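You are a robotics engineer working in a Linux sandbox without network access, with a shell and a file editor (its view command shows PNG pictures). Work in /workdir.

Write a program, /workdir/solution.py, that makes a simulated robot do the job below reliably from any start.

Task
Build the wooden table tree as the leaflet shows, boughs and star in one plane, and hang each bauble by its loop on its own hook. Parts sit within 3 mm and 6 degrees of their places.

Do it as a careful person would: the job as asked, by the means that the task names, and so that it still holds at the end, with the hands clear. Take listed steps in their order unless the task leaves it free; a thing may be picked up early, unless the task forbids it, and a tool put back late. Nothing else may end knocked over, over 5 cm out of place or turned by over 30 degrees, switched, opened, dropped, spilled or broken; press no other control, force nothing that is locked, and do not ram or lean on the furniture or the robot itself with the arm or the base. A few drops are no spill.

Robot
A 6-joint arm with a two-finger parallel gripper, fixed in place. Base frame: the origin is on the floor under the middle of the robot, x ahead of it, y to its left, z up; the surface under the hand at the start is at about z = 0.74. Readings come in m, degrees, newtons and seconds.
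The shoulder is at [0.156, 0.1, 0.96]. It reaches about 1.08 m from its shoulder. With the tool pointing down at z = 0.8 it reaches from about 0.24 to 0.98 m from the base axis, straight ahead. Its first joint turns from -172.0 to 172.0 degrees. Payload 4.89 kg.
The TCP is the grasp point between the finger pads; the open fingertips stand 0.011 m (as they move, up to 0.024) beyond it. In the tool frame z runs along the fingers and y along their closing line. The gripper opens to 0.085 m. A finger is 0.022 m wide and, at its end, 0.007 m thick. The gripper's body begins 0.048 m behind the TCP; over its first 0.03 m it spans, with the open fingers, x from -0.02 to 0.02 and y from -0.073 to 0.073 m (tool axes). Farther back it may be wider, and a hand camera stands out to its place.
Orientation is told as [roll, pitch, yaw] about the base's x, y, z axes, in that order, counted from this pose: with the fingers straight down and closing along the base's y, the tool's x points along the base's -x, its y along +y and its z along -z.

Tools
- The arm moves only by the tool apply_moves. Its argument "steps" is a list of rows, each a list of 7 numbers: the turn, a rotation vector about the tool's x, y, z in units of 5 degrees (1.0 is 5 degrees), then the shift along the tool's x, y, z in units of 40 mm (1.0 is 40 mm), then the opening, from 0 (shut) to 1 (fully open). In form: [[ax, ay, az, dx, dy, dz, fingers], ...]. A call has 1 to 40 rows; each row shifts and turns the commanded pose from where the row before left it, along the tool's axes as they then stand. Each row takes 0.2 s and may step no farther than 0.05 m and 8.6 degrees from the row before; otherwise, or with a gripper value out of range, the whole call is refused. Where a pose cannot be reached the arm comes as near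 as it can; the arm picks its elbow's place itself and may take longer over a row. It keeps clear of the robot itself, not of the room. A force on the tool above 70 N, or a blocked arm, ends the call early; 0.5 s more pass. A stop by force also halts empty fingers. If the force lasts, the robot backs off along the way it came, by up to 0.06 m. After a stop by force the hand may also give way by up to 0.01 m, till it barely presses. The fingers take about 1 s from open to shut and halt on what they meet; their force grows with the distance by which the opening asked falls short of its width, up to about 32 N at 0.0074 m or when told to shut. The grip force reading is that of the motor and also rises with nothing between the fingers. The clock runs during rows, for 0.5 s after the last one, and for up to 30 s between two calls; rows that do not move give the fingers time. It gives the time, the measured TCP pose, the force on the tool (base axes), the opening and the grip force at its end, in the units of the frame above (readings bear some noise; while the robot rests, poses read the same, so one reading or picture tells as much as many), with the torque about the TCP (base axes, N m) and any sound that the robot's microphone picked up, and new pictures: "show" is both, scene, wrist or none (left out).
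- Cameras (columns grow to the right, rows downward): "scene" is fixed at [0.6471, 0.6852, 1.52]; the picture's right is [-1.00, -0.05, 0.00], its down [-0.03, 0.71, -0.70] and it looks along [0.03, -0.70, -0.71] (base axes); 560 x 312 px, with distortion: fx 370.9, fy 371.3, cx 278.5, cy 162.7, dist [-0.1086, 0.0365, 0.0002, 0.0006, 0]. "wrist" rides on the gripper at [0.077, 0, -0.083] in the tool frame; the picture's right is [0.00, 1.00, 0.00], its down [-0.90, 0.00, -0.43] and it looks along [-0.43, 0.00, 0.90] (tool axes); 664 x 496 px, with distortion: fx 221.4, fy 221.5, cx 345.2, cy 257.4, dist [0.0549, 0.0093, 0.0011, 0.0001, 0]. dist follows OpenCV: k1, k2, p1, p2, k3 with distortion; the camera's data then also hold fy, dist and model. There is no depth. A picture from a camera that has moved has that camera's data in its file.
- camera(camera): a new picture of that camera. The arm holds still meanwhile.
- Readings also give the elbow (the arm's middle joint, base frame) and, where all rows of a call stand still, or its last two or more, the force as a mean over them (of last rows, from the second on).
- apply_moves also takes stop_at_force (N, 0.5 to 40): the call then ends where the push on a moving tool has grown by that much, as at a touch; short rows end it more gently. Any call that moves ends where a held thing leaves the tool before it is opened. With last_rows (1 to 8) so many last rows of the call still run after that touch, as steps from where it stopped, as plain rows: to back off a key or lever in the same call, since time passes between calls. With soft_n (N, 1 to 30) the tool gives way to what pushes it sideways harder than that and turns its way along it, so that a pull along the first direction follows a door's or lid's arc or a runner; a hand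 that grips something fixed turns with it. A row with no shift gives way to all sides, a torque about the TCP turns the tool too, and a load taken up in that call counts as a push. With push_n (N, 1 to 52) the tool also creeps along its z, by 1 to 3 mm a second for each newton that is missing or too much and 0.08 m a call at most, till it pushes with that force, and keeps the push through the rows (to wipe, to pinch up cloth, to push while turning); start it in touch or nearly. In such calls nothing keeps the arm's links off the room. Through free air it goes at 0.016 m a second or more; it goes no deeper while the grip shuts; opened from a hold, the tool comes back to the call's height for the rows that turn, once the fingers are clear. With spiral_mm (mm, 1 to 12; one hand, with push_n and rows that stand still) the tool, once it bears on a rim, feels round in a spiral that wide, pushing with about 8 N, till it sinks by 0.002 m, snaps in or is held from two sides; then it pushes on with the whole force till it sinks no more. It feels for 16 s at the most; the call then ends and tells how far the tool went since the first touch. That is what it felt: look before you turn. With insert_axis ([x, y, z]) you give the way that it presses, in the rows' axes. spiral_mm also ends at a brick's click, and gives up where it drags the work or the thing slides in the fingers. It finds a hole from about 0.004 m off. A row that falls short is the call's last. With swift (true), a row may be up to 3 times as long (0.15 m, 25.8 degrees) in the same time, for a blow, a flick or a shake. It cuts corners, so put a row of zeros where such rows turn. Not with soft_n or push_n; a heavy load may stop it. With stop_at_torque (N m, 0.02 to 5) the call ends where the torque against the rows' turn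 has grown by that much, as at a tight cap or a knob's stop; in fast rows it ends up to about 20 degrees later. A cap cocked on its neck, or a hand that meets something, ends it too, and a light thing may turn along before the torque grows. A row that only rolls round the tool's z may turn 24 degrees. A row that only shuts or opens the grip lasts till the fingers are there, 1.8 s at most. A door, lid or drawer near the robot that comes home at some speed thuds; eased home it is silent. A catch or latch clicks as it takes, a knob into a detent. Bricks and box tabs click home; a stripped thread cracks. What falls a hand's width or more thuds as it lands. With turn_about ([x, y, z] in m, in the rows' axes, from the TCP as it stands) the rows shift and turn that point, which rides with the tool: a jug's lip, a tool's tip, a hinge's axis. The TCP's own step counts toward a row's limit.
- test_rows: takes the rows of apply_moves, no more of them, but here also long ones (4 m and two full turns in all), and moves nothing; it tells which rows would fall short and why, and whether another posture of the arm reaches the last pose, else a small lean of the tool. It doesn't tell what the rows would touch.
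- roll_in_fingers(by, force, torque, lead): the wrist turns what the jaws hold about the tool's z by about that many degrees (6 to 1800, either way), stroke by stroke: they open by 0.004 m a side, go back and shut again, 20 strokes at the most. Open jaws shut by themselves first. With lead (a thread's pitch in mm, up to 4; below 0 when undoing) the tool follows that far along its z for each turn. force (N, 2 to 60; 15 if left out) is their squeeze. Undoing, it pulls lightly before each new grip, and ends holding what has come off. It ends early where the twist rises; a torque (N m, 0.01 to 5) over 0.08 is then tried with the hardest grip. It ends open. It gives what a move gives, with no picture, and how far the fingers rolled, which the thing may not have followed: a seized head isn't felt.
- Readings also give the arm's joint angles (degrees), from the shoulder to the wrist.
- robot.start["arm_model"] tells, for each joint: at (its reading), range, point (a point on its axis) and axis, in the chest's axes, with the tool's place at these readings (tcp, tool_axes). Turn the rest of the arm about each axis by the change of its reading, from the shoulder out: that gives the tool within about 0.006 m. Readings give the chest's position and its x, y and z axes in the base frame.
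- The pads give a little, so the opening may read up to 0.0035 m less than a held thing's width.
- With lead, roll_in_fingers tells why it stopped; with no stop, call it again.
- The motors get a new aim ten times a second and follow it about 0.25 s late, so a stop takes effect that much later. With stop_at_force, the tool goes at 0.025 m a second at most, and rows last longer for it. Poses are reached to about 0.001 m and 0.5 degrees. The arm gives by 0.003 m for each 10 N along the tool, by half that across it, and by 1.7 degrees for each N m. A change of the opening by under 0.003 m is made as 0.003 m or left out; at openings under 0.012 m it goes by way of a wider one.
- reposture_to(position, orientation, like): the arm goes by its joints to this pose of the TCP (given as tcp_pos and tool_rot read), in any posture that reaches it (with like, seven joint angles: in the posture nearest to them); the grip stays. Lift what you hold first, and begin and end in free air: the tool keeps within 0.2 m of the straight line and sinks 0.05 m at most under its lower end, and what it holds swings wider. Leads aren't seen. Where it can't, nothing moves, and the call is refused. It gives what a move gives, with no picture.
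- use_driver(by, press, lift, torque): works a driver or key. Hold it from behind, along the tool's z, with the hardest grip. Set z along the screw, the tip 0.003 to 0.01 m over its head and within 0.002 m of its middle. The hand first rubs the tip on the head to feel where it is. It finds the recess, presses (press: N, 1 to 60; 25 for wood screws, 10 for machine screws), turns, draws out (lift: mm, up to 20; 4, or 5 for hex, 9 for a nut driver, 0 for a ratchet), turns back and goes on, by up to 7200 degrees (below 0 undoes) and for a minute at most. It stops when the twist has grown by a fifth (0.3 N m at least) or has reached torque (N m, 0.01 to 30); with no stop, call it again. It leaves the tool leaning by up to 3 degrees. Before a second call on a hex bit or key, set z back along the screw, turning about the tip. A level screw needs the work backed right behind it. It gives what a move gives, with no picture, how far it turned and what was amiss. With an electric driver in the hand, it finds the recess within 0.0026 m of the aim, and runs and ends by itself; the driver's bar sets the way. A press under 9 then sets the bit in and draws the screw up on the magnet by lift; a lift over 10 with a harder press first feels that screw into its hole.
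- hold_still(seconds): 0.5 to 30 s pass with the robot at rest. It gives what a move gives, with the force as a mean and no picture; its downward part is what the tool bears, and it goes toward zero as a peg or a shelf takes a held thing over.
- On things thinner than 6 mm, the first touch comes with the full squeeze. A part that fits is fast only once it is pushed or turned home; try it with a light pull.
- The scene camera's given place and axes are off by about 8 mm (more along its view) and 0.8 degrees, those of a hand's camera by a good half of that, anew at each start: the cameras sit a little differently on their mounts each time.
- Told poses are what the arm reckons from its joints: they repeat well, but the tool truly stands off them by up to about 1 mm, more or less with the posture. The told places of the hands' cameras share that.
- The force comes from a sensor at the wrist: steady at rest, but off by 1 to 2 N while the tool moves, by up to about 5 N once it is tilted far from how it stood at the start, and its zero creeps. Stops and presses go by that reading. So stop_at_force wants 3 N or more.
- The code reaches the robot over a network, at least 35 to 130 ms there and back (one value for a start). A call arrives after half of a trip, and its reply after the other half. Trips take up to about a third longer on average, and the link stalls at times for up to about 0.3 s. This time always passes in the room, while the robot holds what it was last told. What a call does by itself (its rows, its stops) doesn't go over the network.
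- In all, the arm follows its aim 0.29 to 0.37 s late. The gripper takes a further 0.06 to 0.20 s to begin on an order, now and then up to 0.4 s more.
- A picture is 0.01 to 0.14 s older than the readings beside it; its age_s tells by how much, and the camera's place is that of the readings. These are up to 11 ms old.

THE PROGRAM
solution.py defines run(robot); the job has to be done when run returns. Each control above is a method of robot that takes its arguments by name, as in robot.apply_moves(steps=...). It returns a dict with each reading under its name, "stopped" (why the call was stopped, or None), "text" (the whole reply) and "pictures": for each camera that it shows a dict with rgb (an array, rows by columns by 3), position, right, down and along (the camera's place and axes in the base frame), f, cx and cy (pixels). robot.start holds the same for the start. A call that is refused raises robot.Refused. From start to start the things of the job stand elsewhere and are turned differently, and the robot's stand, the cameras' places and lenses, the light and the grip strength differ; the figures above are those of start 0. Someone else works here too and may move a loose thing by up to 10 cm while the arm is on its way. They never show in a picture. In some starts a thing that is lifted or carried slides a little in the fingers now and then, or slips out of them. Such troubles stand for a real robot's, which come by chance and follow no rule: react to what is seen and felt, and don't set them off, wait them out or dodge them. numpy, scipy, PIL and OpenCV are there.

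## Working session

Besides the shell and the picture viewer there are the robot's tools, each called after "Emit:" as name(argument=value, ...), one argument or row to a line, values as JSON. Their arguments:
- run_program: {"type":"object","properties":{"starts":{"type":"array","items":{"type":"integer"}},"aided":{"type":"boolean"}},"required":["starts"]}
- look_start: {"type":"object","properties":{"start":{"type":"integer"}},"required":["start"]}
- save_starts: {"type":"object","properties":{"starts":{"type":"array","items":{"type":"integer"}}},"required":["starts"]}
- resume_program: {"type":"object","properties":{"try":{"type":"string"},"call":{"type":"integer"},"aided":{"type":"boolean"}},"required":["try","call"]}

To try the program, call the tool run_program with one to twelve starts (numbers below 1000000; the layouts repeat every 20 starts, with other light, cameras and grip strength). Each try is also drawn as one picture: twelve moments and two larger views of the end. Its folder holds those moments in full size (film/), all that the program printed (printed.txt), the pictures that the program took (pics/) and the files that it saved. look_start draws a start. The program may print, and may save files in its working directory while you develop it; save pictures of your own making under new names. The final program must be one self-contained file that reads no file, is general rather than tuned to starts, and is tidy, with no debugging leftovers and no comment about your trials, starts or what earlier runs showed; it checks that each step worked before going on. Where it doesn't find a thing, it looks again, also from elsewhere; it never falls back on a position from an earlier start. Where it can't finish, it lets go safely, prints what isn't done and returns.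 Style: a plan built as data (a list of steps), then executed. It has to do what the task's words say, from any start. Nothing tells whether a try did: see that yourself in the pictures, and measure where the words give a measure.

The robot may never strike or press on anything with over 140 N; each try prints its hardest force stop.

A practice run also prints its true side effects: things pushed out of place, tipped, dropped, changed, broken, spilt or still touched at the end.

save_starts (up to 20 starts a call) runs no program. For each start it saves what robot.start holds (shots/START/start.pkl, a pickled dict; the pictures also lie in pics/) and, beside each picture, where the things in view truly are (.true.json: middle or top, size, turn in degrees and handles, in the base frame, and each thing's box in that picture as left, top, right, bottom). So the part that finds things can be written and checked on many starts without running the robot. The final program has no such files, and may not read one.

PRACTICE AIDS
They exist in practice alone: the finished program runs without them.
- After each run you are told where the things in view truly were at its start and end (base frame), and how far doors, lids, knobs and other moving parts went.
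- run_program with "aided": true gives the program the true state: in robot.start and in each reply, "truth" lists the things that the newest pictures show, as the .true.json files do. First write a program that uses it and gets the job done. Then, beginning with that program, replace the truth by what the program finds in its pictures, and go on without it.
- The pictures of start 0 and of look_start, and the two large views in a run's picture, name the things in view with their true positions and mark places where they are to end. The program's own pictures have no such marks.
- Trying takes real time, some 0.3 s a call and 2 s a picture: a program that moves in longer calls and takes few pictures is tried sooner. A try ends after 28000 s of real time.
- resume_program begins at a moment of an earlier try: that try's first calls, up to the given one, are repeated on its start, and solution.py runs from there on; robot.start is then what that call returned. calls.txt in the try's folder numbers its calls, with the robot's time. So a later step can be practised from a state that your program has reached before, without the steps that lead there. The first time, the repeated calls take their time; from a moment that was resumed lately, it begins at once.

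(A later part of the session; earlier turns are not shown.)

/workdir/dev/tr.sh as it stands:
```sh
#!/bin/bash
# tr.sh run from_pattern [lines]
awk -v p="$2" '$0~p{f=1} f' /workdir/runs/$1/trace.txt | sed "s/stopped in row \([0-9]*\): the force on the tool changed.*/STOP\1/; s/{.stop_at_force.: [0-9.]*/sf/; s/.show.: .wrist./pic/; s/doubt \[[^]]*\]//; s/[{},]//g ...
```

Emit:
run_program(
  starts=[23,24,25,33],
  aided=true,
)

```text
start 23: the program ran to its end; ended at 559 s after 183 calls; force stops 0; side effects: none; picture: runs/021_start23/film.png
truly, at the start (base frame, m): round tree foot middle [0.73, -0.077, 0.758], turned 106.0 degrees; stepped tree trunk middle [0.938, 0.016, 0.878], turned -138.0 degrees; tree star middle [0.569, -0.226, 0.802], turned -121.0 degrees; long fir bough middle [0.993, 0.19, 0.757], turned 107.0 degrees; looped red bauble middle [0.432, -0.111, 0.785], turned -121.0 degrees; looped red bauble middle [0.402, -0.162, 0.785], turned -121.0 degrees; medium fir bough middle [0.807, 0.197, 0.757], turned -50.0 degrees; looped silver bauble middle [0.48, -0.139, 0.785], turned -121.0 degrees; looped silver bauble middle [0.45, -0.191, 0.785], turned -121.0 degrees; short fir bough middle [0.627, 0.098, 0.757], turned 60.0 degrees; looped blue bauble middle [0.529, -0.167, 0.785], turned -121.0 degrees; looped blue bauble middle [0.498, -0.219, 0.785], turned -121.0 degrees
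truly, at the end (base frame, m): round tree foot middle [0.73, -0.077, 0.758], turned 106.0 degrees; stepped tree trunk middle [0.73, -0.077, 0.879], turned -164.0 degrees; tree star middle [0.73, -0.077, 1.026], turned -164.0 degrees; long fir bough middle [0.73, -0.077, 0.845], turned -164.0 degrees; looped red bauble middle [0.61, -0.112, 0.81], turned -164.0 degrees; looped red bauble middle [0.85, -0.043, 0.81], turned 15.0 degrees; medium fir bough middle [0.73, -0.077, 0.909], turned 16.0 degrees; looped silver bauble middle [0.641, -0.103, 0.874], turned -163.0 degrees; looped silver bauble middle [0.819, -0.052, 0.874], turned 14.0 degrees; short fir bough middle [0.73, -0.077, 0.973], turned 16.0 degrees; looped blue bauble middle [0.788, -0.061, 0.938], turned 14.0 degrees; looped blue bauble middle [0.672, -0.094, 0.938], turned -165.0 degrees; tree leaflet middle [0.869, -0.275, 0.873], turned -135.0 degrees; dimpled bauble board middle [0.49, -0.18, 0.753], turned -121.0 degrees; trunk holder block middle [0.938, 0.016, 0.755], turned -138.0 degrees
The tree is built and its baubles hang.

start 24: the program ran to its end; ended at 303 s after 88 calls; force stops 0; side effects: none; picture: runs/021_start24/film.png
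truly, at the start (base frame, m): round tree foot middle [0.578, -0.181, 0.758], turned -24.0 degrees; stepped tree trunk middle [0.857, -0.097, 0.878], turned -136.0 degrees; tree star middle [0.509, -0.408, 0.802], turned -130.0 degrees; long fir bough middle [0.783, 0.116, 0.757], turned 138.0 degrees; looped red bauble middle [0.392, -0.272, 0.785], turned -130.0 degrees; looped red bauble middle [0.354, -0.318, 0.785], turned -130.0 degrees; medium fir bough middle [0.705, 0.085, 0.757], turned -63.0 degrees; looped silver bauble middle [0.435, -0.308, 0.785], turned -130.0 degrees; looped silver bauble middle [0.397, -0.354, 0.785], turned -130.0 degrees; short fir bough middle [0.664, -0.001, 0.757], turned -40.0 degrees; looped blue bauble middle [0.478, -0.343, 0.785], turned -130.0 degrees; looped blue bauble middle [0.44, -0.39, 0.785], turned -130.0 degrees; dimpled bauble board middle [0.438, -0.349, 0.753], turned -130.0 degrees; tree leaflet middle [0.761, -0.397, 0.873], turned -135.0 degrees; trunk holder block middle [0.857, -0.097, 0.755], turned -136.0 degrees
truly, at the end (base frame, m): round tree foot middle [0.578, -0.181, 0.758], turned -24.0 degrees; stepped tree trunk middle [0.578, -0.181, 0.879], turned -114.0 degrees; tree star middle [0.509, -0.408, 0.802], turned -130.0 degrees; long fir bough middle [0.785, 0.116, 0.757], turned 138.0 degrees; looped red bauble middle [0.392, -0.272, 0.785], turned -130.0 degrees; looped red bauble middle [0.354, -0.318, 0.785], turned -130.0 degrees; medium fir bough middle [0.705, 0.085, 0.757], turned -63.0 degrees; looped silver bauble middle [0.435, -0.308, 0.785], turned -130.0 degrees; looped silver bauble middle [0.397, -0.354, 0.785], turned -130.0 degrees; short fir bough middle [0.664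, -0.001, 0.757], turned -40.0 degrees; looped blue bauble middle [0.478, -0.343, 0.785], turned -130.0 degrees; looped blue bauble middle [0.44, -0.39, 0.785], turned -130.0 degrees; capless gold bauble middle [0.886, 0.262, 0.782], turned -135.0 degrees; capless gold bauble middle [0.842, 0.305, 0.782], turned -135.0 degrees; capless gold bauble middle [0.93, 0.218, 0.782], turned -135.0 degrees; stemmed pine cone middle [0.97, 0.178, 0.778], turned -135.0 degrees
Setback: the trunk is not where it was.
Setback: the trunk is not where it was.
Setback: the trunk is not where it was.
Setback: the trunk is not where it was.
Setback: the trunk is not where it was.
Setback: the trunk is not where it was.
Setback: the trunk is not where it was.
Setback: the trunk is not where it was.
Not done: long bough, medium bough, short bough, star, red bauble 1, red bauble 2, silver bauble 1, silver bauble 2, blue bauble 1, blue bauble 2

start 25: the program ran to its end; ended at 595 s after 201 calls; force stops 0; side effects: none; picture: runs/021_start25/film.png
truly, at the start (base frame, m): round tree foot middle [0.33, -0.472, 0.758], turned 138.0 degrees; stepped tree trunk middle [0.524, -0.571, 0.878], turned -151.0 degrees; tree star middle [0.132, -0.665, 0.802], turned -173.0 degrees; long fir bough middle [0.723, -0.547, 0.757], turned -113.0 degrees; looped red bauble middle [0.14, -0.486, 0.785], turned -173.0 degrees; looped red bauble middle [0.08, -0.493, 0.785], turned -173.0 degrees; medium fir bough middle [0.63, -0.469, 0.757], turned -90.0 degrees; looped silver bauble middle [0.147, -0.542, 0.785], turned -173.0 degrees; looped silver bauble middle [0.087, -0.549, 0.785], turned -173.0 degrees; short fir bough middle [0.533, -0.404, 0.757], turned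 72.0 degrees; looped blue bauble middle [0.154, -0.597, 0.785], turned -173.0 degrees; looped blue bauble middle [0.094, -0.605, 0.785], turned -173.0 degrees; dimpled bauble board middle [0.12, -0.574, 0.753], turned -173.0 degrees; tree leaflet middle [0.308, -0.819, 0.873], turned 180.0 degrees
truly, at the end (base frame, m): round tree foot middle [0.33, -0.472, 0.758], turned 138.0 degrees; stepped tree trunk middle [0.33, -0.472, 0.879], turned -133.0 degrees; tree star middle [0.33, -0.472, 1.026], turned -43.0 degrees; long fir bough middle [0.33, -0.472, 0.845], turned -43.0 degrees; looped red bauble middle [0.238, -0.388, 0.81], turned -63.0 degrees; looped red bauble middle [0.421, -0.557, 0.81], turned 139.0 degrees; medium fir bough middle [0.33, -0.472, 0.909], turned -43.0 degrees; looped silver bauble middle [0.262, -0.409, 0.874], turned 121.0 degrees; looped silver bauble middle [0.398, -0.535, 0.874], turned 137.0 degrees; short fir bough middle [0.33, -0.472, 0.973], turned 137.0 degrees; looped blue bauble middle [0.284, -0.432, 0.939], turned 137.0 degrees; looped blue bauble middle [0.375, -0.513, 0.938], turned 141.0 degrees; dimpled bauble board middle [0.121, -0.574, 0.753], turned -173.0 degrees
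Setback: the red bauble 1 cannot be brought to its place.
The tree is built and its baubles hang.

start 33: the program ran to its end; ended at 602 s after 191 calls; force stops 0; side effects: none; picture: runs/021_start33/film.png
truly, at the start (base frame, m): round tree foot middle [0.273, -0.503, 0.758], turned -162.0 degrees; stepped tree trunk middle [0.474, -0.698, 0.878], turned -168.0 degrees; tree star middle [0.054, -0.553, 0.802], turned 180.0 degrees; long fir bough middle [0.577, -0.542, 0.757], turned 97.0 degrees; looped red bauble middle [0.084, -0.376, 0.785], turned 180.0 degrees; looped red bauble middle [0.024, -0.376, 0.785], turned 180.0 degrees; medium fir bough middle [0.506, -0.512, 0.757], turned -95.0 degrees; looped silver bauble middle [0.084, -0.432, 0.785], turned 180.0 degrees; looped silver bauble middle [0.024, -0.432, 0.785], turned 180.0 degrees; short fir bough middle [0.424, -0.469, 0.757], turned -102.0 degrees; looped blue bauble middle [0.084, -0.488, 0.785], turned 180.0 degrees; looped blue bauble middle [0.024, -0.488, 0.785], turned 180.0 degrees; dimpled bauble board middle [0.054, -0.461, 0.753], turned 180.0 degrees; tree leaflet middle [0.167, -0.782, 0.873], turned 177.0 degrees
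truly, at the end (base frame, m): round tree foot middle [0.273, -0.504, 0.758], turned -162.0 degrees; stepped tree trunk middle [0.273, -0.504, 0.879], turned -162.0 degrees; tree star middle [0.274, -0.504, 1.026], turned 18.0 degrees; long fir bough middle [0.273, -0.504, 0.845], turned -161.0 degrees; looped red bauble middle [0.155, -0.543, 0.811], turned 17.0 degrees; looped red bauble middle [0.391, -0.464, 0.81], turned -162.0 degrees; medium fir bough middle [0.274, -0.504, 0.909], turned 18.0 degrees; looped silver bauble middle [0.186, -0.533, 0.874], turned 22.0 degrees; looped silver bauble middle [0.362, -0.475, 0.874], turned -163.0 degrees; short fir bough middle [0.273, -0.504, 0.973], turned 18.0 degrees; looped blue bauble middle [0.216, -0.523, 0.938], turned 17.0 degrees; looped blue bauble middle [0.331, -0.484, 0.938], turned -160.0 degrees; dimpled bauble board middle [0.054, -0.461, 0.753], turned 180.0 degrees; tree leaflet middle [0.167, -0.782, 0.873], turned 177.0 degrees
Setback: the blue bauble 1 does not sit in the fingers as it should.
Setback: the blue bauble 1 does not sit in the fingers as it should.
Setback: the blue bauble 1 does not sit in the fingers as it should.
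The tree is built and its baubles hang.
```

```bash
cd /workdir; bash dev/tr.sh 021_start24 "== seat long" 30; echo; grep -n -B12 -A3 "cannot be brought" runs/021_start25/trace.txt | cut -c1-200 | head -20; bash dev/tr.sh 021_start25 "== lay" 60 | grep -v "^ #"; echo;  bash dev/tr.sh 021_start33 "== hang blue bauble 1" 70 | grep -v "^ #"
```

```text
== seat long bough after #34
 way seat long bough cost 0.05 lean 45 grip [16.91 0. 27.91] att [ 0. 0. 180.] 0.0s
 #35 t=133.5 36r pic [ 533.5 -177.9 1071.7] F[-0.6 -1.5 1.3] gap 0.0239 
 #36 t=135.2 5r pic [ 616.2 -217.5 1071.3] F[-0.7 -1.2 1.5] gap 0.0239 
 fit13 long bough v2 sup 0.69 moved [0.13 0.25 0.06] [ 0.24 0.08 -0.2 ] -> [ 7.95 -0.25 31.53] yaw 0.29 up [-40.6 0.24]
 fit14 long bough v2 sup 0.82 moved [-1.65 0.15 4.25] [-0.31 2.44 -0.16] -> [ 9.18 -0.15 30.6 ] yaw 0.23 up [-40.63 -0.31]
 load [ 1.66 0.15 -0.16] [-0.31 0.04 -0.16]
 fit15 TRUNK v2 sup 0.00 moved [-0. 0. -0.] [0. 0. 0.] -> [ 578.01 -181.03 747.47] yaw 65.13 up [ 0.76 -0.33]
== follow trunk after #36
 #37 t=141.6 23r pic [ 554.3 -113.5 1151.4] F[0.5 0.3 -0.9] gap 0.0239 
 #38 t=144.2 9r pic [ 511.7 -157.9 1152.5] F[0.3 0.6 -0.4] gap 0.0239 
 #39 t=146.7 9r pic [ 518. -219.8 1151. ] F[0.2 -0.2 0.3] gap 0.0239 
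 fit16 None v3 sup 0.49 moved [ 0.35 -2.34 0.03] [ 0. 0. -0.18] -> [ 602.95 -318.53 740.03] yaw 45.27 up [0. 0.]
!! seat: the trunk is not where it was
 #40 t=150.0 3r [ 518. -219.7 1151.1] F[0.3 -0.1 0.6] gap 0.0239 
 way seat long bough cost 0.05 lean 45 grip [15.22 -0.25 28.08] att [ 0. 0. 180.] 0.0s
== seat long bough after #40
 way seat long bough cost 0.05 lean 45 grip [15.22 -0.25 28.08] att [ 0. 0. 180.] 0.0s
 #41 t=152.8 10r pic [ 535. -177.7 1071.1] F[-0.6 -1.4 1.1] gap 0.0239 
 #42 t=154.5 5r pic [ 616.6 -215.3 1072. ] F[0.0 -1.0 1.6] gap 0.0239 
 fit17 long bough v2 sup 0.74 moved [ 0.03 -0.16 -0.02] [ 0.08 -0.02 -0.02] -> [ 9.21 0.02 30.59] yaw 0.26 up [-40.64 -0.23]
 fit18 long bough v2 sup 0.72 moved [-4.01 -0.34 2.1 ] [-0.06 1.08 0.11] -> [ 9.52 0.17 30.44] yaw 0.08 up [-40.71 -0.36]
 load [ 0.03 -0.16 -0.02] [ 0.08 -0.02 -0.02]
 fit19 TRUNK v2 sup 0.00 moved [-0. 0. -0.] [0. 0. 0.] -> [ 578.01 -181.03 747.47] yaw 65.13 up [ 0.76 -0.33]
== follow trunk after #42
 #43 t=160.9 23r pic [ 553.6 -114.4 1151.8] F[0.7 0.3 -0.9] gap 0.0239 
 #44 t=163.5 9r pic [ 510.8 -157.9 1151.5] F[0.3 -0.1 -0.4] gap 0.0239 
 #45 t=166.2 9r pic [ 517.7 -219.8 1151.4] F[-0.4 0.3 0.8] gap 0.0239 
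 fit20 None v3 sup 0.51 moved [-0.26 0.64 0.06] [ 0. 0. -0.28] -> [ 603.13 -318.12 740.06] yaw 45.18 up [0. 0.]
!! seat: the trunk is not where it was

230-    #108 t=306.9 2r  [ 140.3 -485.4  793.5] F[-0.3, -0.4, -0.3] gap 0.0276   
231-    #109 t=308.9 6r  [ 141.1 -485.3  843.3] F[0.3, 0.0, -0.4] gap 0.0276   
232-== hang red bauble 1 after #109
233-  way hang red bauble 1 cost 0.00 lean 20 grip [-1.93  0.18 17.39] att [  0.   0. 180.] 0.1s
234-    #110 t=314.4 23r {'show': 'wrist'} [ 234.8 -322.6  921.9] F[0.5, 0.9, 0.6] gap 0.0276   
235-    #111 t=316.2 5r {'show': 'wrist'} [ 175.8 -391.4  923.2] F[0.8, 1.0, -0.3] gap 0.0276   
236-  fit57 BAUBLE v2 sup 0.61 moved [-1.37  0.15  3.32] [-6.94  0.74  0.51] -> [ 4.25  0.13 13.43] yaw -179.70 up [-20.06   6.23]
237-  fit58 BALL v2 sup 0.74 moved [-0.63  0.1  -0.11] [ 0.  0. -0.] -> [ 4.71  0.1  12.91] yaw -179.21 up [-19.43  -0.69]
238-  fit59 BAUBLE v2 sup 0.87 moved [-0.79  0.01  0.62] [0.15 0.68 0.31] -> [ 5.24  0.19 12.06] yaw -179.46 up [-20.05   6.14]
239-  load SLID [-2.78  0.21  4.27] [-6.85  0.7   0.27]
240-  fit60 long bough v2 sup 0.90 moved [ 0.37 -0.21  0.05] [-0.25 -0.06 -0.12] -> [ 328.35 -470.16  829.63] yaw 137.39 up [ 0.03 -0.2 ]
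241-  way hang red bauble 1 None 0.1s
242:!! hang: the red bauble 1 cannot be brought to its place
243-    #112 t=318.1 3r  [ 175.8 -391.3  923.2] F[1.0, 0.9, -0.2] gap 0.0276   
244-  way hang red bauble 1 None 0.1s
245-== lay red bauble 1 after #112
== lay red bauble 1 after #112
 way lay red bauble 1 cost 3.55 lean 21 grip [ 0.68 -1.59 13.04] att [-13.3 -13.3 179.01] 0.2s
 fit61 BAUBLE v2 sup 0.83 moved [0.15 0.39 0.1 ] [-0.44 0.07 -0.6 ] -> [ 5.08 0.59 12.06] yaw -178.82 up [-20.1 6.57]
 fit62 BALL v2 sup 0.76 moved [0.13 0.37 0.11] [0. 0. 0.] -> [ 5.09 0.57 12.04] yaw -179.46 up [-20.05 6.14]
 fit63 BAUBLE v2 sup 0.83 moved [ 0.06 0.03 -0.03] [-0.42 0.08 -0.55] -> [ 5.05 0.6 12.09] yaw -178.86 up [-20.11 6.55]
 load [0.15 0.39 0.1 ] [-0.44 0.07 -0.6 ]
 way lay red bauble 1 cost 3.55 lean 22 grip [ 0.53 -2.08 12.92] att [-13.3 -13.3 179.01] 0.2s
== let_go red bauble 1 after #116
== seek red bauble 1 after #118
== find_fallen red bauble 1 after #118
 sightings ['[ 139.92 -484.07 766. ] yaw 0.00 up [0. 0.]' '[ 82.92 -487.07 776. ] yaw 0.00 up [0. 0.]'] 1.1s
 sightings ['[ 138.92 -482.07 766. ] yaw 0.00 up [0. 0.]' '[ 78.92 -488.07 776. ] yaw 0.00 up [0. 0.]'] 1.8s
 fit64 BALL v3 sup 0.79 moved [ 0.2 -1.55 -2.32] [0. 0. 0.] -> [ 139.12 -485.62 775.68] yaw 0.00 up [0. 0.]
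 fit65 BAUBLE v3 sup 0.72 moved [ 0. -0.03 0.04] [-3.01 -3.13 -6.75] -> [ 139.15 -485.65 775.71] yaw 23.30 up [4.49 6.26]
 way hang red bauble 1 cost 2.67 lean 18 grip [-1.36 -1.03 17.25] att [ 2.46 23.39 166.46] 1.8s
== take red bauble 1 after #124
 way hang red bauble 1 cost 2.67 lean 18 grip [-1.36 -1.03 17.25] att [ 2.46 23.39 166.46] 1.8s
 fit66 BAUBLE v2 sup 0.79 moved [0.83 0.06 0.32] [ 1.33 3.79 -9.13] -> [ 139.91 -485.23 775.93] yaw 13.83 up [8.48 6.21]
 fit67 BAUBLE v1 sup 0.91 moved [-0.33 -0.07 0.47] [-0.84 1.52 -3.63] -> [ 139.68 -485.33 776.45] yaw 10.02 up [9.76 7.33]
 fit68 BAUBLE v3 sup 0.86 moved [-0.35 -0.05 0.42] [-0.08 -0.14 -4.07] -> [ 139.64 -485.32 776.4 ] yaw 9.72 up [8.33 6.26]
== hang red bauble 1 after #129
 way hang red bauble 1 cost 0.57 lean 20 grip [-1.35 -0.92 17.19] att [ 0. 0. 168.] 0.1s
 fit69 BAUBLE v2 sup 0.76 moved [-0.7 -0.24 1.38] [6.83 1.1 2.02] -> [ 4.73 0.03 15.11] yaw -161.92 up [-18.86 -5.39]
 fit70 BALL v2 sup 0.73 moved [-0.37 -0.09 0.97] [-0. 0. 0.] -> [ 4.53 0.06 15.63] yaw -159.88 up [-19.94 1.43]
 fit71 BAUBLE v2 sup 0.76 moved [-0.6 -0.15 0.64] [0.02 0.99 1.13] -> [ 4.91 0.06 14.83] yaw -161.05 up [-18.59 -5.5 ]
 load [-0.7 -0.24 1.38] [6.83 1.1 2.02]
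 fit72 long bough v2 sup 0.81 moved [-1.35 0.29 -0.53] [ 0.02 0.23 -0.12] -> [ 329.15 -471.29 829.09] yaw 137.27 up [-0.14 -0.03]
 way hang red bauble 1 cost 4.24 lean 20 grip [-0.94 1.24 15.76] att [ -9.38 48.41 164.01] 0.1s
 fit73 BAUBLE v1 sup 0.86 moved [-0.09 0.03 -0.33] [ 0.46 0.46 -2.14] -> [ 4.9 0.12 15.39] yaw -159.64 up [-19.12 -5.97]
 fit74 BALL v1 sup 0.82 moved [ 0.08 0.08 -0.54] [-0. 0. 0.] -> [ 4.8 0.14 15.64] yaw -161.92 up [-18.86 -5.39]
 fit75 BAUBLE v1 sup 0.85 moved [-0.09 -0.03 0.14] [ 0.44 0.52 -1.99] -> [ 4.85 0.12 15.48] yaw -159.79 up [-19.18 -5.97]
 load [-0.09 0.03 -0.33] [ 0.46 0.46 -2.14]
 fit76 BAUBLE v1 sup 0.68 moved [0.1 0.51 0.27] [ 0.02 0.34 -0.51] -> [ 4.55 0.53 15.19] yaw -159.09 up [-19.41 -6.09]
 fit77 BALL v1 sup 0.69 moved [ 0.28 0.39 -0.64] [ 0. -0. 0.] -> [ 4.74 0.46 15.09] yaw -159.64 up [-19.12 -5.97]
 fit78 BAUBLE v1 sup 0.74 moved [0.11 0.16 0.04] [ 0.14 0.32 -0.61] -> [ 4.57 0.57 15.09] yaw -158.98 up [-19.35 -6.2 ]
 load [0.1 0.51 0.27] [ 0.02 0.34 -0.51]
== let_go red bauble 1 after #134

== hang blue bauble 1 after #153
 way hang blue bauble 1 cost 0.07 lean 30 grip [-5.24 -1.4 17.62] att [ 0. 0. 180.] 0.2s
 fit112 BAUBLE v2 sup 0.53 moved [-0.15 0.69 3.04] [-0.42 0.03 -1.63] -> [ 2.68 0.7 15.33] yaw -160.53 up [-29.17 0.27]
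 fit113 BALL v2 sup 0.71 moved [-0.23 0.54 0.55] [ 0. -0. -0.] -> [ 4.04 0.58 13.42] yaw -162.37 up [-29.05 -0.12]
 fit114 BAUBLE v2 sup 0.59 moved [-0.03 0.02 0.09] [0.19 0.09 1.12] -> [ 4.02 0.6 13.32] yaw -163.63 up [-29.08 -0.33]
 load SLID [-0.15 0.69 3.04] [-0.42 0.03 -1.63]
 fit115 short bough v2 sup 0.87 moved [ 0.74 -0.23 0.04] [ 0.12 -0.36 -0.2 ] -> [ 273.11 -503.99 956.87] yaw -161.78 up [-0.05 0.12]
 way hang blue bauble 1 cost 0.07 lean 31 grip [-5.03 -2.33 14.56] att [ 0. 0. 180.] 0.2s
 fit116 BAUBLE v1 sup 0.49 moved [ 0.01 -0.68 -0.16] [-1.74 -0.04 0.51] -> [ 2.92 0.04 15.37] yaw -161.11 up [-29.55 1.95]
 fit117 BALL v1 sup 0.62 moved [ 0.12 -0.63 -0.19] [-0. -0. 0.] -> [ 2.84 0.05 15.46] yaw -160.53 up [-29.17 0.27]
 fit118 BAUBLE v1 sup 0.51 moved [-0.05 -0.1 -0.01] [-1.99 -0.05 0.54] -> [ 2.91 -0.03 15.43] yaw -161.15 up [-29.59 2.19]
!! hang: the blue bauble 1 does not sit in the fingers as it should
 way hang blue bauble 1 cost 0.07 lean 31 grip [-5.03 -2.33 14.56] att [ 0. 0. 180.] 0.2s
== hang blue bauble 1 after #158
 way hang blue bauble 1 cost 0.07 lean 31 grip [-5.03 -2.33 14.56] att [ 0. 0. 180.] 0.1s
 fit119 BAUBLE v2 sup 0.48 moved [-0.63 -0.43 0.24] [0.33 0.06 0.37] -> [ 3.19 0.47 14.75] yaw -160.93 up [-29.14 -0.07]
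 fit120 BALL v2 sup 0.61 moved [-0.88 -0.5 0.99] [-0. -0. 0.] -> [ 3.03 0.48 14.97] yaw -160.53 up [-29.17 0.27]
 fit121 BAUBLE v2 sup 0.55 moved [-0.57 -0.26 0.18] [5.33 0.11 0.68] -> [ 3.45 0.42 14.47] yaw -161.25 up [-29.69 1.82]
!! hang: the blue bauble 1 does not sit in the fingers as it should
 way hang blue bauble 1 cost 0.07 lean 31 grip [-5.03 -2.33 14.56] att [ 0. 0. 180.] 0.1s
== hang blue bauble 1 after #161
 way hang blue bauble 1 cost 0.07 lean 31 grip [-5.03 -2.33 14.56] att [ 0. 0. 180.] 0.1s
 fit122 BAUBLE v2 sup 0.53 moved [-0.45 -0.19 0.27] [1.07 0.07 1.63] -> [ 2.96 0.65 14.85] yaw -162.36 up [-28.97 -0.78]
 fit123 BALL v2 sup 0.64 moved [-0.84 -0.28 1.07] [-0. -0. 0.] -> [ 2.9 0.68 14.96] yaw -160.53 up [-29.17 0.27]
 fit124 BAUBLE v2 sup 0.57 moved [-0.35 -0.15 0.09] [5.42 0.08 0.06] -> [ 3.17 0.65 14.68] yaw -160.57 up [-29.62 1.76]
 load [-0.45 -0.19 0.27] [1.07 0.07 1.63]
 fit125 short bough v2 sup 0.89 moved [ 0.19 -0.14 0. ] [0.16 0.05 0.09] -> [ 272.89 -503.91 956.87] yaw -161.69 up [-0.15 0.25]
 way hang blue bauble 1 cost 0.07 lean 30 grip [-4.66 -1.74 14.32] att [ 0. 0. 180.] 0.1s
 fit126 BAUBLE v1 sup 0.58 moved [-0.12 -1.01 -0.46] [-2.67 -0.07 0.83] -> [ 3.53 -0.29 15.07] yaw -163.32 up [-29.49 1.81]
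 fit127 BALL v1 sup 0.59 moved [-0.06 -0.4 0.06] [-0. 0. -0.] -> [ 3.08 0.28 14.72] yaw -162.36 up [-28.97 -0.78]
 fit128 BAUBLE v1 sup 0.62 moved [ 0.04 -0.63 -0.52] [-6.01 -0.11 -0.01] -> [ 3.48 -0.27 15.18] yaw -162.36 up [-28.64 -1.7 ]
 load [-0.12 -1.01 -0.46] [-2.67 -0.07 0.83]
 fit129 BAUBLE v1 sup 0.51 moved [ 0.06 0.18 -0. ] [-0.14 0. 0.11] -> [ 3.44 -0.13 15.13] yaw -163.44 up [-29.52 1.95]
 fit130 BALL v1 sup 0.66 moved [-0.02 0.14 0.06] [ 0. -0. -0.] -> [ 3.48 -0.15 15.03] yaw -163.32 up [-29.49 1.81]
 fit131 BAUBLE v1 sup 0.53 moved [ 0.1 -0.05 -0.02] [ 3.46 0.11 -0.52] -> [ 3.42 -0.22 15.08] yaw -162.71 up [-30.21 5.21]
!! hang: the blue bauble 1 does not sit in the fingers as it should
 way hang blue bauble 1 cost 0.06 lean 31 grip [-4.54 -1.36 14.73] att [ 0. 0. 180.] 0.1s
== hang blue bauble 1 after #168
 way hang blue bauble 1 cost 0.06 lean 31 grip [-4.54 -1.36 14.73] att [ 0. 0. 180.] 0.1s
 fit132 BAUBLE v2 sup 0.59 moved [-0.16 0.68 0.6 ] [1.9 0.17 1.41] -> [ 3.22 0.43 14.57] yaw -164.88 up [-29.26 -0.08]
 fit133 BALL v2 sup 0.64 moved [-0.29 0.63 0.52] [ 0. -0. -0.] -> [ 3.38 0.41 14.57] yaw -163.32 up [-29.49 1.81]
 fit134 BAUBLE v2 sup 0.60 moved [-0.08 0.02 0.15] [1.94 0.16 1.38] -> [ 3.36 0.46 14.4 ] yaw -164.85 up [-29.24 -0.11]
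 load [-0.16 0.68 0.6 ] [1.9 0.17 1.41]
 fit135 short bough v2 sup 0.88 moved [-0.26 -0.08 -0.4 ] [-0.45 -0.16 -0.1 ] -> [ 273.12 -503.76 956.48] yaw -161.79 up [ 0.15 -0.13]
 way hang blue bauble 1 cost 0.06 lean 31 grip [-4.46 -1.46 14.18] att [ 0. 0. 180.] 0.1s
 fit136 BAUBLE v1 sup 0.53 moved [ 0.24 0.25 -1.01] [-1.16 -0.02 -0.4 ] -> [ 3.49 0.62 15.59] yaw -164.44 up [-29.47 1.05]
 fit137 BALL v1 sup 0.69 moved [ 0.46 0.15 -1.01] [-0. -0. -0.] -> [ 3.32 0.47 15.7 ] yaw -164.88 up [-29.26 -0.08]
 fit138 BAUBLE v1 sup 0.55 moved [ 0.18 0.22 -0.17] [-1.01 -0.01 -0.47] -> [ 3.21 0.65 15.96] yaw -164.35 up [-29.44 0.91]
 load [ 0.24 0.25 -1.01] [-1.16 -0.02 -0.4 ]
 fit139 BAUBLE v1 sup 0.56 moved [ 0.09 -0.63 0.19] [-0.87 -0.04 0.26] -> [ 3.44 -0. 15.38] yaw -164.74 up [-29.6 1.91]
 fit140 BALL v1 sup 0.54 moved [ 0.18 -0.27 -0.06] [ 0. -0. -0.] -> [ 3.41 0.32 15.69] yaw -164.44 up [-29.47 1.05]
```

```bash
cd /workdir && wc -l src/*.py && cat src/a_geometry.py src/b_shapes.py
```

```text
  103 src/a_geometry.py
  198 src/b_shapes.py
  227 src/c_vision.py
   46 src/d_calibration.py
  149 src/d_finding.py
  149 src/e_room.py
   64 src/f_arm.py
  222 src/g_plan.py
  202 src/h_bench.py
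  353 src/i_job.py
 1713 total
"""Builds the wooden table tree and hangs its baubles.

Every part is measured with the hand camera just before it is taken, again in the fingers, and once
more after it has been let go. Lengths are in metres and angles in degrees; a pose is a 4 x 4 matrix.
"""
import collections
import contextlib
import copy
import dataclasses
import functools
import heapq
import itertools
import math

import cv2
import numpy as np
from scipy.ndimage import maximum_filter
from scipy.optimize import least_squares
from scipy.spatial import ConvexHull, cKDTree
from scipy.spatial.transform import Rotation

MM = 0.001
TABLE = 0.74
X, Y, Z = np.eye(3)


class Trouble(Exception):
    """A step did not work out."""


# ---------------------------------------------------------------- poses

def pose(place=(0, 0, 0), turn=(0, 0, 0)):
    """The pose at a place, turned by a rotation vector."""
    T = np.eye(4)
    T[:3, :3] = cv2.Rodrigues(np.radians(np.array(turn, float)))[0]
    T[:3, 3] = place
    return T


def upright(place, yaw):
    return pose(place, (0, 0, yaw))


def tool_pose(place, yaw, lean=0.0):
    """The hand pointing down and leaning ahead along yaw; its camera is behind, looking that way."""
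    return upright(place, yaw) @ pose(turn=(0, 180 - lean, 0))


def inverse(T):
    return np.linalg.inv(T)


def carry(T, points):
    return np.asarray(points, float) @ T[:3, :3].T + T[:3, 3]


def shifted(T, by):
    T = T.copy()
    T[:3, 3] += by
    return T


def turn_of(T):
    return Rotation.from_matrix(T[:3, :3]).as_rotvec(degrees=True)


def azimuth(way):
    return math.degrees(math.atan2(way[1], way[0]))


def yaw_of(T):
    return azimuth(T[:3, 0])


def tilt_of(T):
    return math.degrees(math.acos(np.clip(T[2, 2], -1, 1)))


def heading(yaw):
    return np.array([math.cos(math.radians(yaw)), math.sin(math.radians(yaw)), 0.0])


def wrap(angle, period=360.0):
    return (angle + period / 2) % period - period / 2


def norm(v):
    return np.linalg.norm(v, axis=-1)


def unit(v):
    return v / np.maximum(norm(v), 1e-12)[..., None]


def apart(A, B):
    """Distance and angle between two poses."""
    return norm(A[:3, 3] - B[:3, 3]), norm(turn_of(inverse(A) @ B))


def is_near(A, B, distance, angle):
    return np.all(np.less(apart(A, B), (distance, angle)))


# ---------------------------------------------------------------- the parts' shapes
# A part's origin is the middle of its underside (a bauble's: of its ball), z is up, x is lengthwise.

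class Shape:
    """Marks along the edges and wires one can see, convex solids that hide them, and boxes to keep clear of.

    It is put together in mm.
    """

    def __init__(self, ball=0.0):
        self.ball, self.solids, self.bulk = ball, [], []
        self.points, self.tangents = np.zeros((0, 3)), np.zeros((0, 3))
        self.radii, self.lines = np.zeros(0), np.zeros(0, int)

    def solid(self, corners):
        self.solids.append(np.unique(ConvexHull(np.array(corners) * MM).equations.round(7), axis=0))
        return self

    def block(self, xs, ys, zs, turn=(0, 0, 0)):
        spans = np.array([xs, ys, zs]) * MM
        self.bulk.append((pose(turn=turn) @ pose(spans.mean(1)), np.ptp(spans, axis=1) / 2))
        return self

    def marks(self, points, tangents, radius=0.0):
        self.lines = np.r_[self.lines, np.full(len(points), len(self.points))]
        self.points = np.r_[self.points, points * MM]
        self.tangents = np.r_[self.tangents, unit(tangents)]
        self.radii = np.r_[self.radii, np.full(len(points), radius * MM)]
        return self

    def line(self, *corners, radius=0.0, spacing=2.0):
        for a, b in zip(np.array(corners[:-1], float), np.array(corners[1:], float)):
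            count = max(2, round(norm(b - a) / spacing))
            shares = (np.arange(count)[:, None] + 1) / (count + 1)
            self.marks(a + shares * (b - a), np.tile(b - a, (count, 1)), radius)
        return self

    def square(self, width, z, depth=None, spacing=2.0):
        x, y = width / 2, (depth or width) / 2
        return self.line((x, y, z), (-x, y, z), (-x, -y, z), (x, -y, z), (x, y, z), spacing=spacing)

    def box(self, width, depth, low, high, spacing=2.0):
        feet = list(itertools.product((-width / 2, width / 2), (-depth / 2, depth / 2)))
        for x, y in feet:
            self.line((x, y, low), (x, y, high), spacing=spacing)
        self.square(width, high, depth, spacing).block((-width / 2, width / 2), (-depth / 2, depth / 2), (low, high))
        return self.solid([(x, y, z) for x, y in feet for z in (low, high)])

    def slab(self, outline, pieces, thickness, creases):
        """An outline in x and z, cut from a plank; pieces list the corners of its convex parts."""
        sides = (-thickness / 2, thickness / 2)
        for y in sides:
            self.line(*[(x, y, z) for x, z in outline + outline[:1]])
        for i in creases:
            self.line(*[(outline[i][0], y, outline[i][1]) for y in sides])
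        for piece in pieces:
            self.solid([(outline[i][0], y, outline[i][1]) for i in piece for y in sides])
        return self

    def seen_from(self, eye):
        """The shape with marks round the outline of its ball, if it has one."""
        if not self.ball:
            return self
        towards, share = unit(eye), min(self.ball / norm(eye), 0.9)
        ring = circle(1, 40) @ np.linalg.svd(towards[None])[2][1:]
        outline = self.ball / MM * (share * towards + math.sqrt(1 - share ** 2) * ring)
        return copy.copy(self).marks(outline, np.cross(towards, ring))

    def says(self, index):
        """How much each of these marks has to say; those on one long line mostly repeat each other."""
        return np.bincount(self.lines[index])[self.lines[index]] ** -0.5

    def hides(self, points, eye):
        """Which of these points are out of sight from the eye, all in the shape's own frame."""
        hidden = np.zeros(len(points), bool)
        for planes in self.solids:
            out = points @ planes[:, :3].T + planes[:, 3] + 0.05 * MM
            rate = (eye - points) @ planes[:, :3].T
            cut = -out / np.where(np.abs(rate) < 1e-12, 1e-12, rate)
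            enter = np.where(rate < 0, cut, 0).max(1)
            leave = np.where(rate >= 0, cut, 1).min(1)
            hidden |= np.maximum(enter, 0) < np.minimum(leave, 1)
        return hidden


def joined(parts):
    """One shape with the marks and solids of these (shape, pose) pairs."""
    whole = Shape()
    for shape, T in parts:
        whole.lines = np.r_[whole.lines, shape.lines + len(whole.points)]
        whole.points = np.r_[whole.points, carry(T, shape.points)]
        whole.tangents = np.r_[whole.tangents, shape.tangents @ T[:3, :3].T]
        whole.radii = np.r_[whole.radii, shape.radii]
        whole.solids += [planes @ inverse(T) for planes in shape.solids]
    return whole


def resting(shape, T, level):
    """The pose moved up or down till the shape rests at a level."""
    lowest = min(carry(T, shape.points)[:, 2].min(), T[2, 3] - shape.ball if shape.ball else math.inf)
    return shifted(T, (level - lowest) * Z)


BEVEL = 0.3  # mm by which broken edges make a wooden part look narrower
FOOT_RADIUS, FOOT_HEIGHT, FOOT_FLOOR = 85 * MM, 36 * MM, 6 * MM
TRUNK_STEPS = ((20, 0, 82), (16, 82, 146), (12, 146, 210), (8, 210, 266))  # width, from, to in mm
TRUNK_HEIGHT, HOLDER_HEIGHT, HOLDER_FLOOR = 266 * MM, 30 * MM, 5 * MM
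BOUGH_HEIGHT, BOUGH_WIDTH = 34 * MM, 24 * MM
STAR_SPAN, STAR_ARMS = 56.6 * MM, 52.4 * MM  # across the tips of its arms, and how high they are
HOOK = ((0, 7.0), (12.5, 4.0), (23.5, 10.0))  # root, dip and tip in mm: out from the bough's end, and up
BOARD_HEIGHT, BALL_RADIUS, BALL_SUNK = 26 * MM, 14 * MM, 4 * MM
LOOP_HEIGHT, LOOP_RADIUS = 24.8 * MM, 7.5 * MM
PACKING = [(colour, x * MM, y * MM) for colour, y in (("red", -85), ("silver", -29), ("blue", 27)) for x in (-30, 30)]
PACKING += [("gold", 0.0, 92 * MM)]  # what stands where on the board


def circle(radius, count, first=0.0, last=360.0):
    angles = np.radians(np.linspace(first, last, count, endpoint=False))
    return radius * np.c_[np.cos(angles), np.sin(angles)]


def foot_shape(with_rim):
    shape = Shape().square(20.5, 36.3, spacing=1.5).solid([(x, y, z) for x, y in circle(82, 24) for z in (0, 35.4)])
    for turn in (0, 45, 90, 135):
        shape.block((-85, 85), (-35, 35), (0, 36), (0, 0, turn))
    if with_rim:
        rim = circle(83.4, 90)
        shape.marks(np.c_[rim, np.full(90, 35.5)], np.c_[-rim[:, 1], rim[:, 0], np.zeros(90)])
    return shape


def trunk_shape():
    shape = Shape()
    for width, low, high in TRUNK_STEPS:
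        shape.box(width - BEVEL, width - BEVEL, low, high, spacing=2.5)
    return shape.square(20 - BEVEL, 0)


def bough_shape(half, hole):
    right = [(half, 0), (half, 11), (0.6 * half, 15.3), (16, 34)]
    outline = right + [(-x, z) for x, z in right[::-1]]
    shape = Shape().slab(outline, [(0, 1, 2, 5, 6, 7), (2, 3, 4, 5)], 24 - BEVEL, (0, 1, 3, 4, 6, 7))
    for side in (-1, 1):
        shape.line(*[(side * (half + out), 0, up) for out, up in HOOK], radius=1.2)
    for reach, top in ((half, 15), (0.6 * half, 24), (0.3 * half + 8, 34)):
        shape.block((-reach, reach), (-12, 12), (0, top))
    return shape.block((-half - 25, half + 25), (-1.5, 1.5), (3, 11)).square(hole, 34, spacing=1.5)


def star_shape():
    left = [(-7.5, 53.6), (-28.3, 52.4), (-12.4, 39.3), (-17.4, 19.5), (-8, 25.3), (-8, 0)]
    outline = [(0, 72.7)] + left + [(-x, z) for x, z in left[::-1]]
    pieces = [(12, 0, 1), (1, 2, 3), (10, 11, 12), (3, 4, 5), (8, 9, 10), (5, 6, 7, 8), (1, 3, 5, 8, 10, 12)]
    shape = Shape().slab(outline, pieces, 14, (0, 2, 4, 6, 7, 9, 11))
    return shape.block((-8, 8), (-7, 7), (0, 73)).block((-29, 29), (-7, 7), (19, 54))


def bauble_shape():
    """The loop stands in the plane of y and z."""
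    loop = circle(LOOP_RADIUS / MM, 30, -55, 245)
    ball = [(x * math.cos(t), y * math.cos(t), 13.8 * math.sin(t))
            for x, y in circle(13.8, 10) for t in np.radians([-80, -50, -17, 17, 50, 80])]
    flat = np.zeros(len(loop))
    shape = Shape(BALL_RADIUS).solid(ball).block((-13, 13), (-13, 13), (-13, 13)).block((-2, 2), (-8, 8), (13, 33))
    return shape.marks(np.c_[flat, loop] + (0, 0, LOOP_HEIGHT / MM), np.c_[flat, -loop[:, 1], loop[:, 0]], radius=0.7)


def finger_reach(gap):
    """How far the fingertips stand beyond the TCP at an opening."""
    return (math.sqrt(57.0 ** 2 - (gap / MM / 2 - 5) ** 2) - 32) * MM


@functools.cache
def hand_shape(gap):
    """The gripper with its camera in the tool frame, a little stouter than it is."""
    shape, pad, tip = Shape(), gap / MM / 2, finger_reach(gap) / MM
    for side in (-1, 1):
        shape.solid([(x, side * y, z) for x in (-12, 12) for y, z in
                     ((pad - 0.5, tip + 1), (pad + 9, tip + 1), (pad + 14, tip - 38), (pad - 0.5, tip - 38))])
        shape.solid([(x, side * y, z) for x in (-20, 20) for y, z in
                     ((pad - 0.5, tip - 38), (pad + 34, tip - 44), (75, -80), (5, -80))])
        for half, thick, span in ((11, 9, (tip - 19, tip)), (11, 15, (tip - 40, tip - 19)), (20, 34, (-80, tip - 40))):
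            shape.block((-half, half), (side * pad, side * (pad + thick)), span)
    shape.solid(list(itertools.product((-21, 21), (-40, 40), (-80, -56))))
    shape.solid(list(itertools.product((-38, 38), (-45, 45), (-150, -72))))
    shape.block((-21, 21), (-60, 60), (-95, -48)).block((-42, 42), (-45, 45), (-310, -73))
    return shape.block((-62, 0), (-21, 21), (-129, -73)).block((0, 103), (-22, 22), (-120, -73))


FOOT, FOOT_HOLE = foot_shape(True), foot_shape(False)
TRUNK, STAR, BAUBLE, BALL = trunk_shape(), star_shape(), bauble_shape(), Shape(BALL_RADIUS)
HOLDER = Shape().box(80, 80, 0, 30, spacing=4)
BOARD = Shape().box(116, 250, 0, 26, spacing=6)
TABLETOP = Shape().block((-2000, 2000), (-2000, 2000), (-100, 0))
LEAFLET_LEAN = 30  # it leans back along its y from its front edge, with the wall behind it
LEAFLET = (Shape().block((-225, 225), (-8, 40), (0, 316), (-LEAFLET_LEAN, 0, 0))
           .block((-225, 225), (0, 200), (0, 20)).block((-1000, 1000), (215, 400), (0, 1500)))
```

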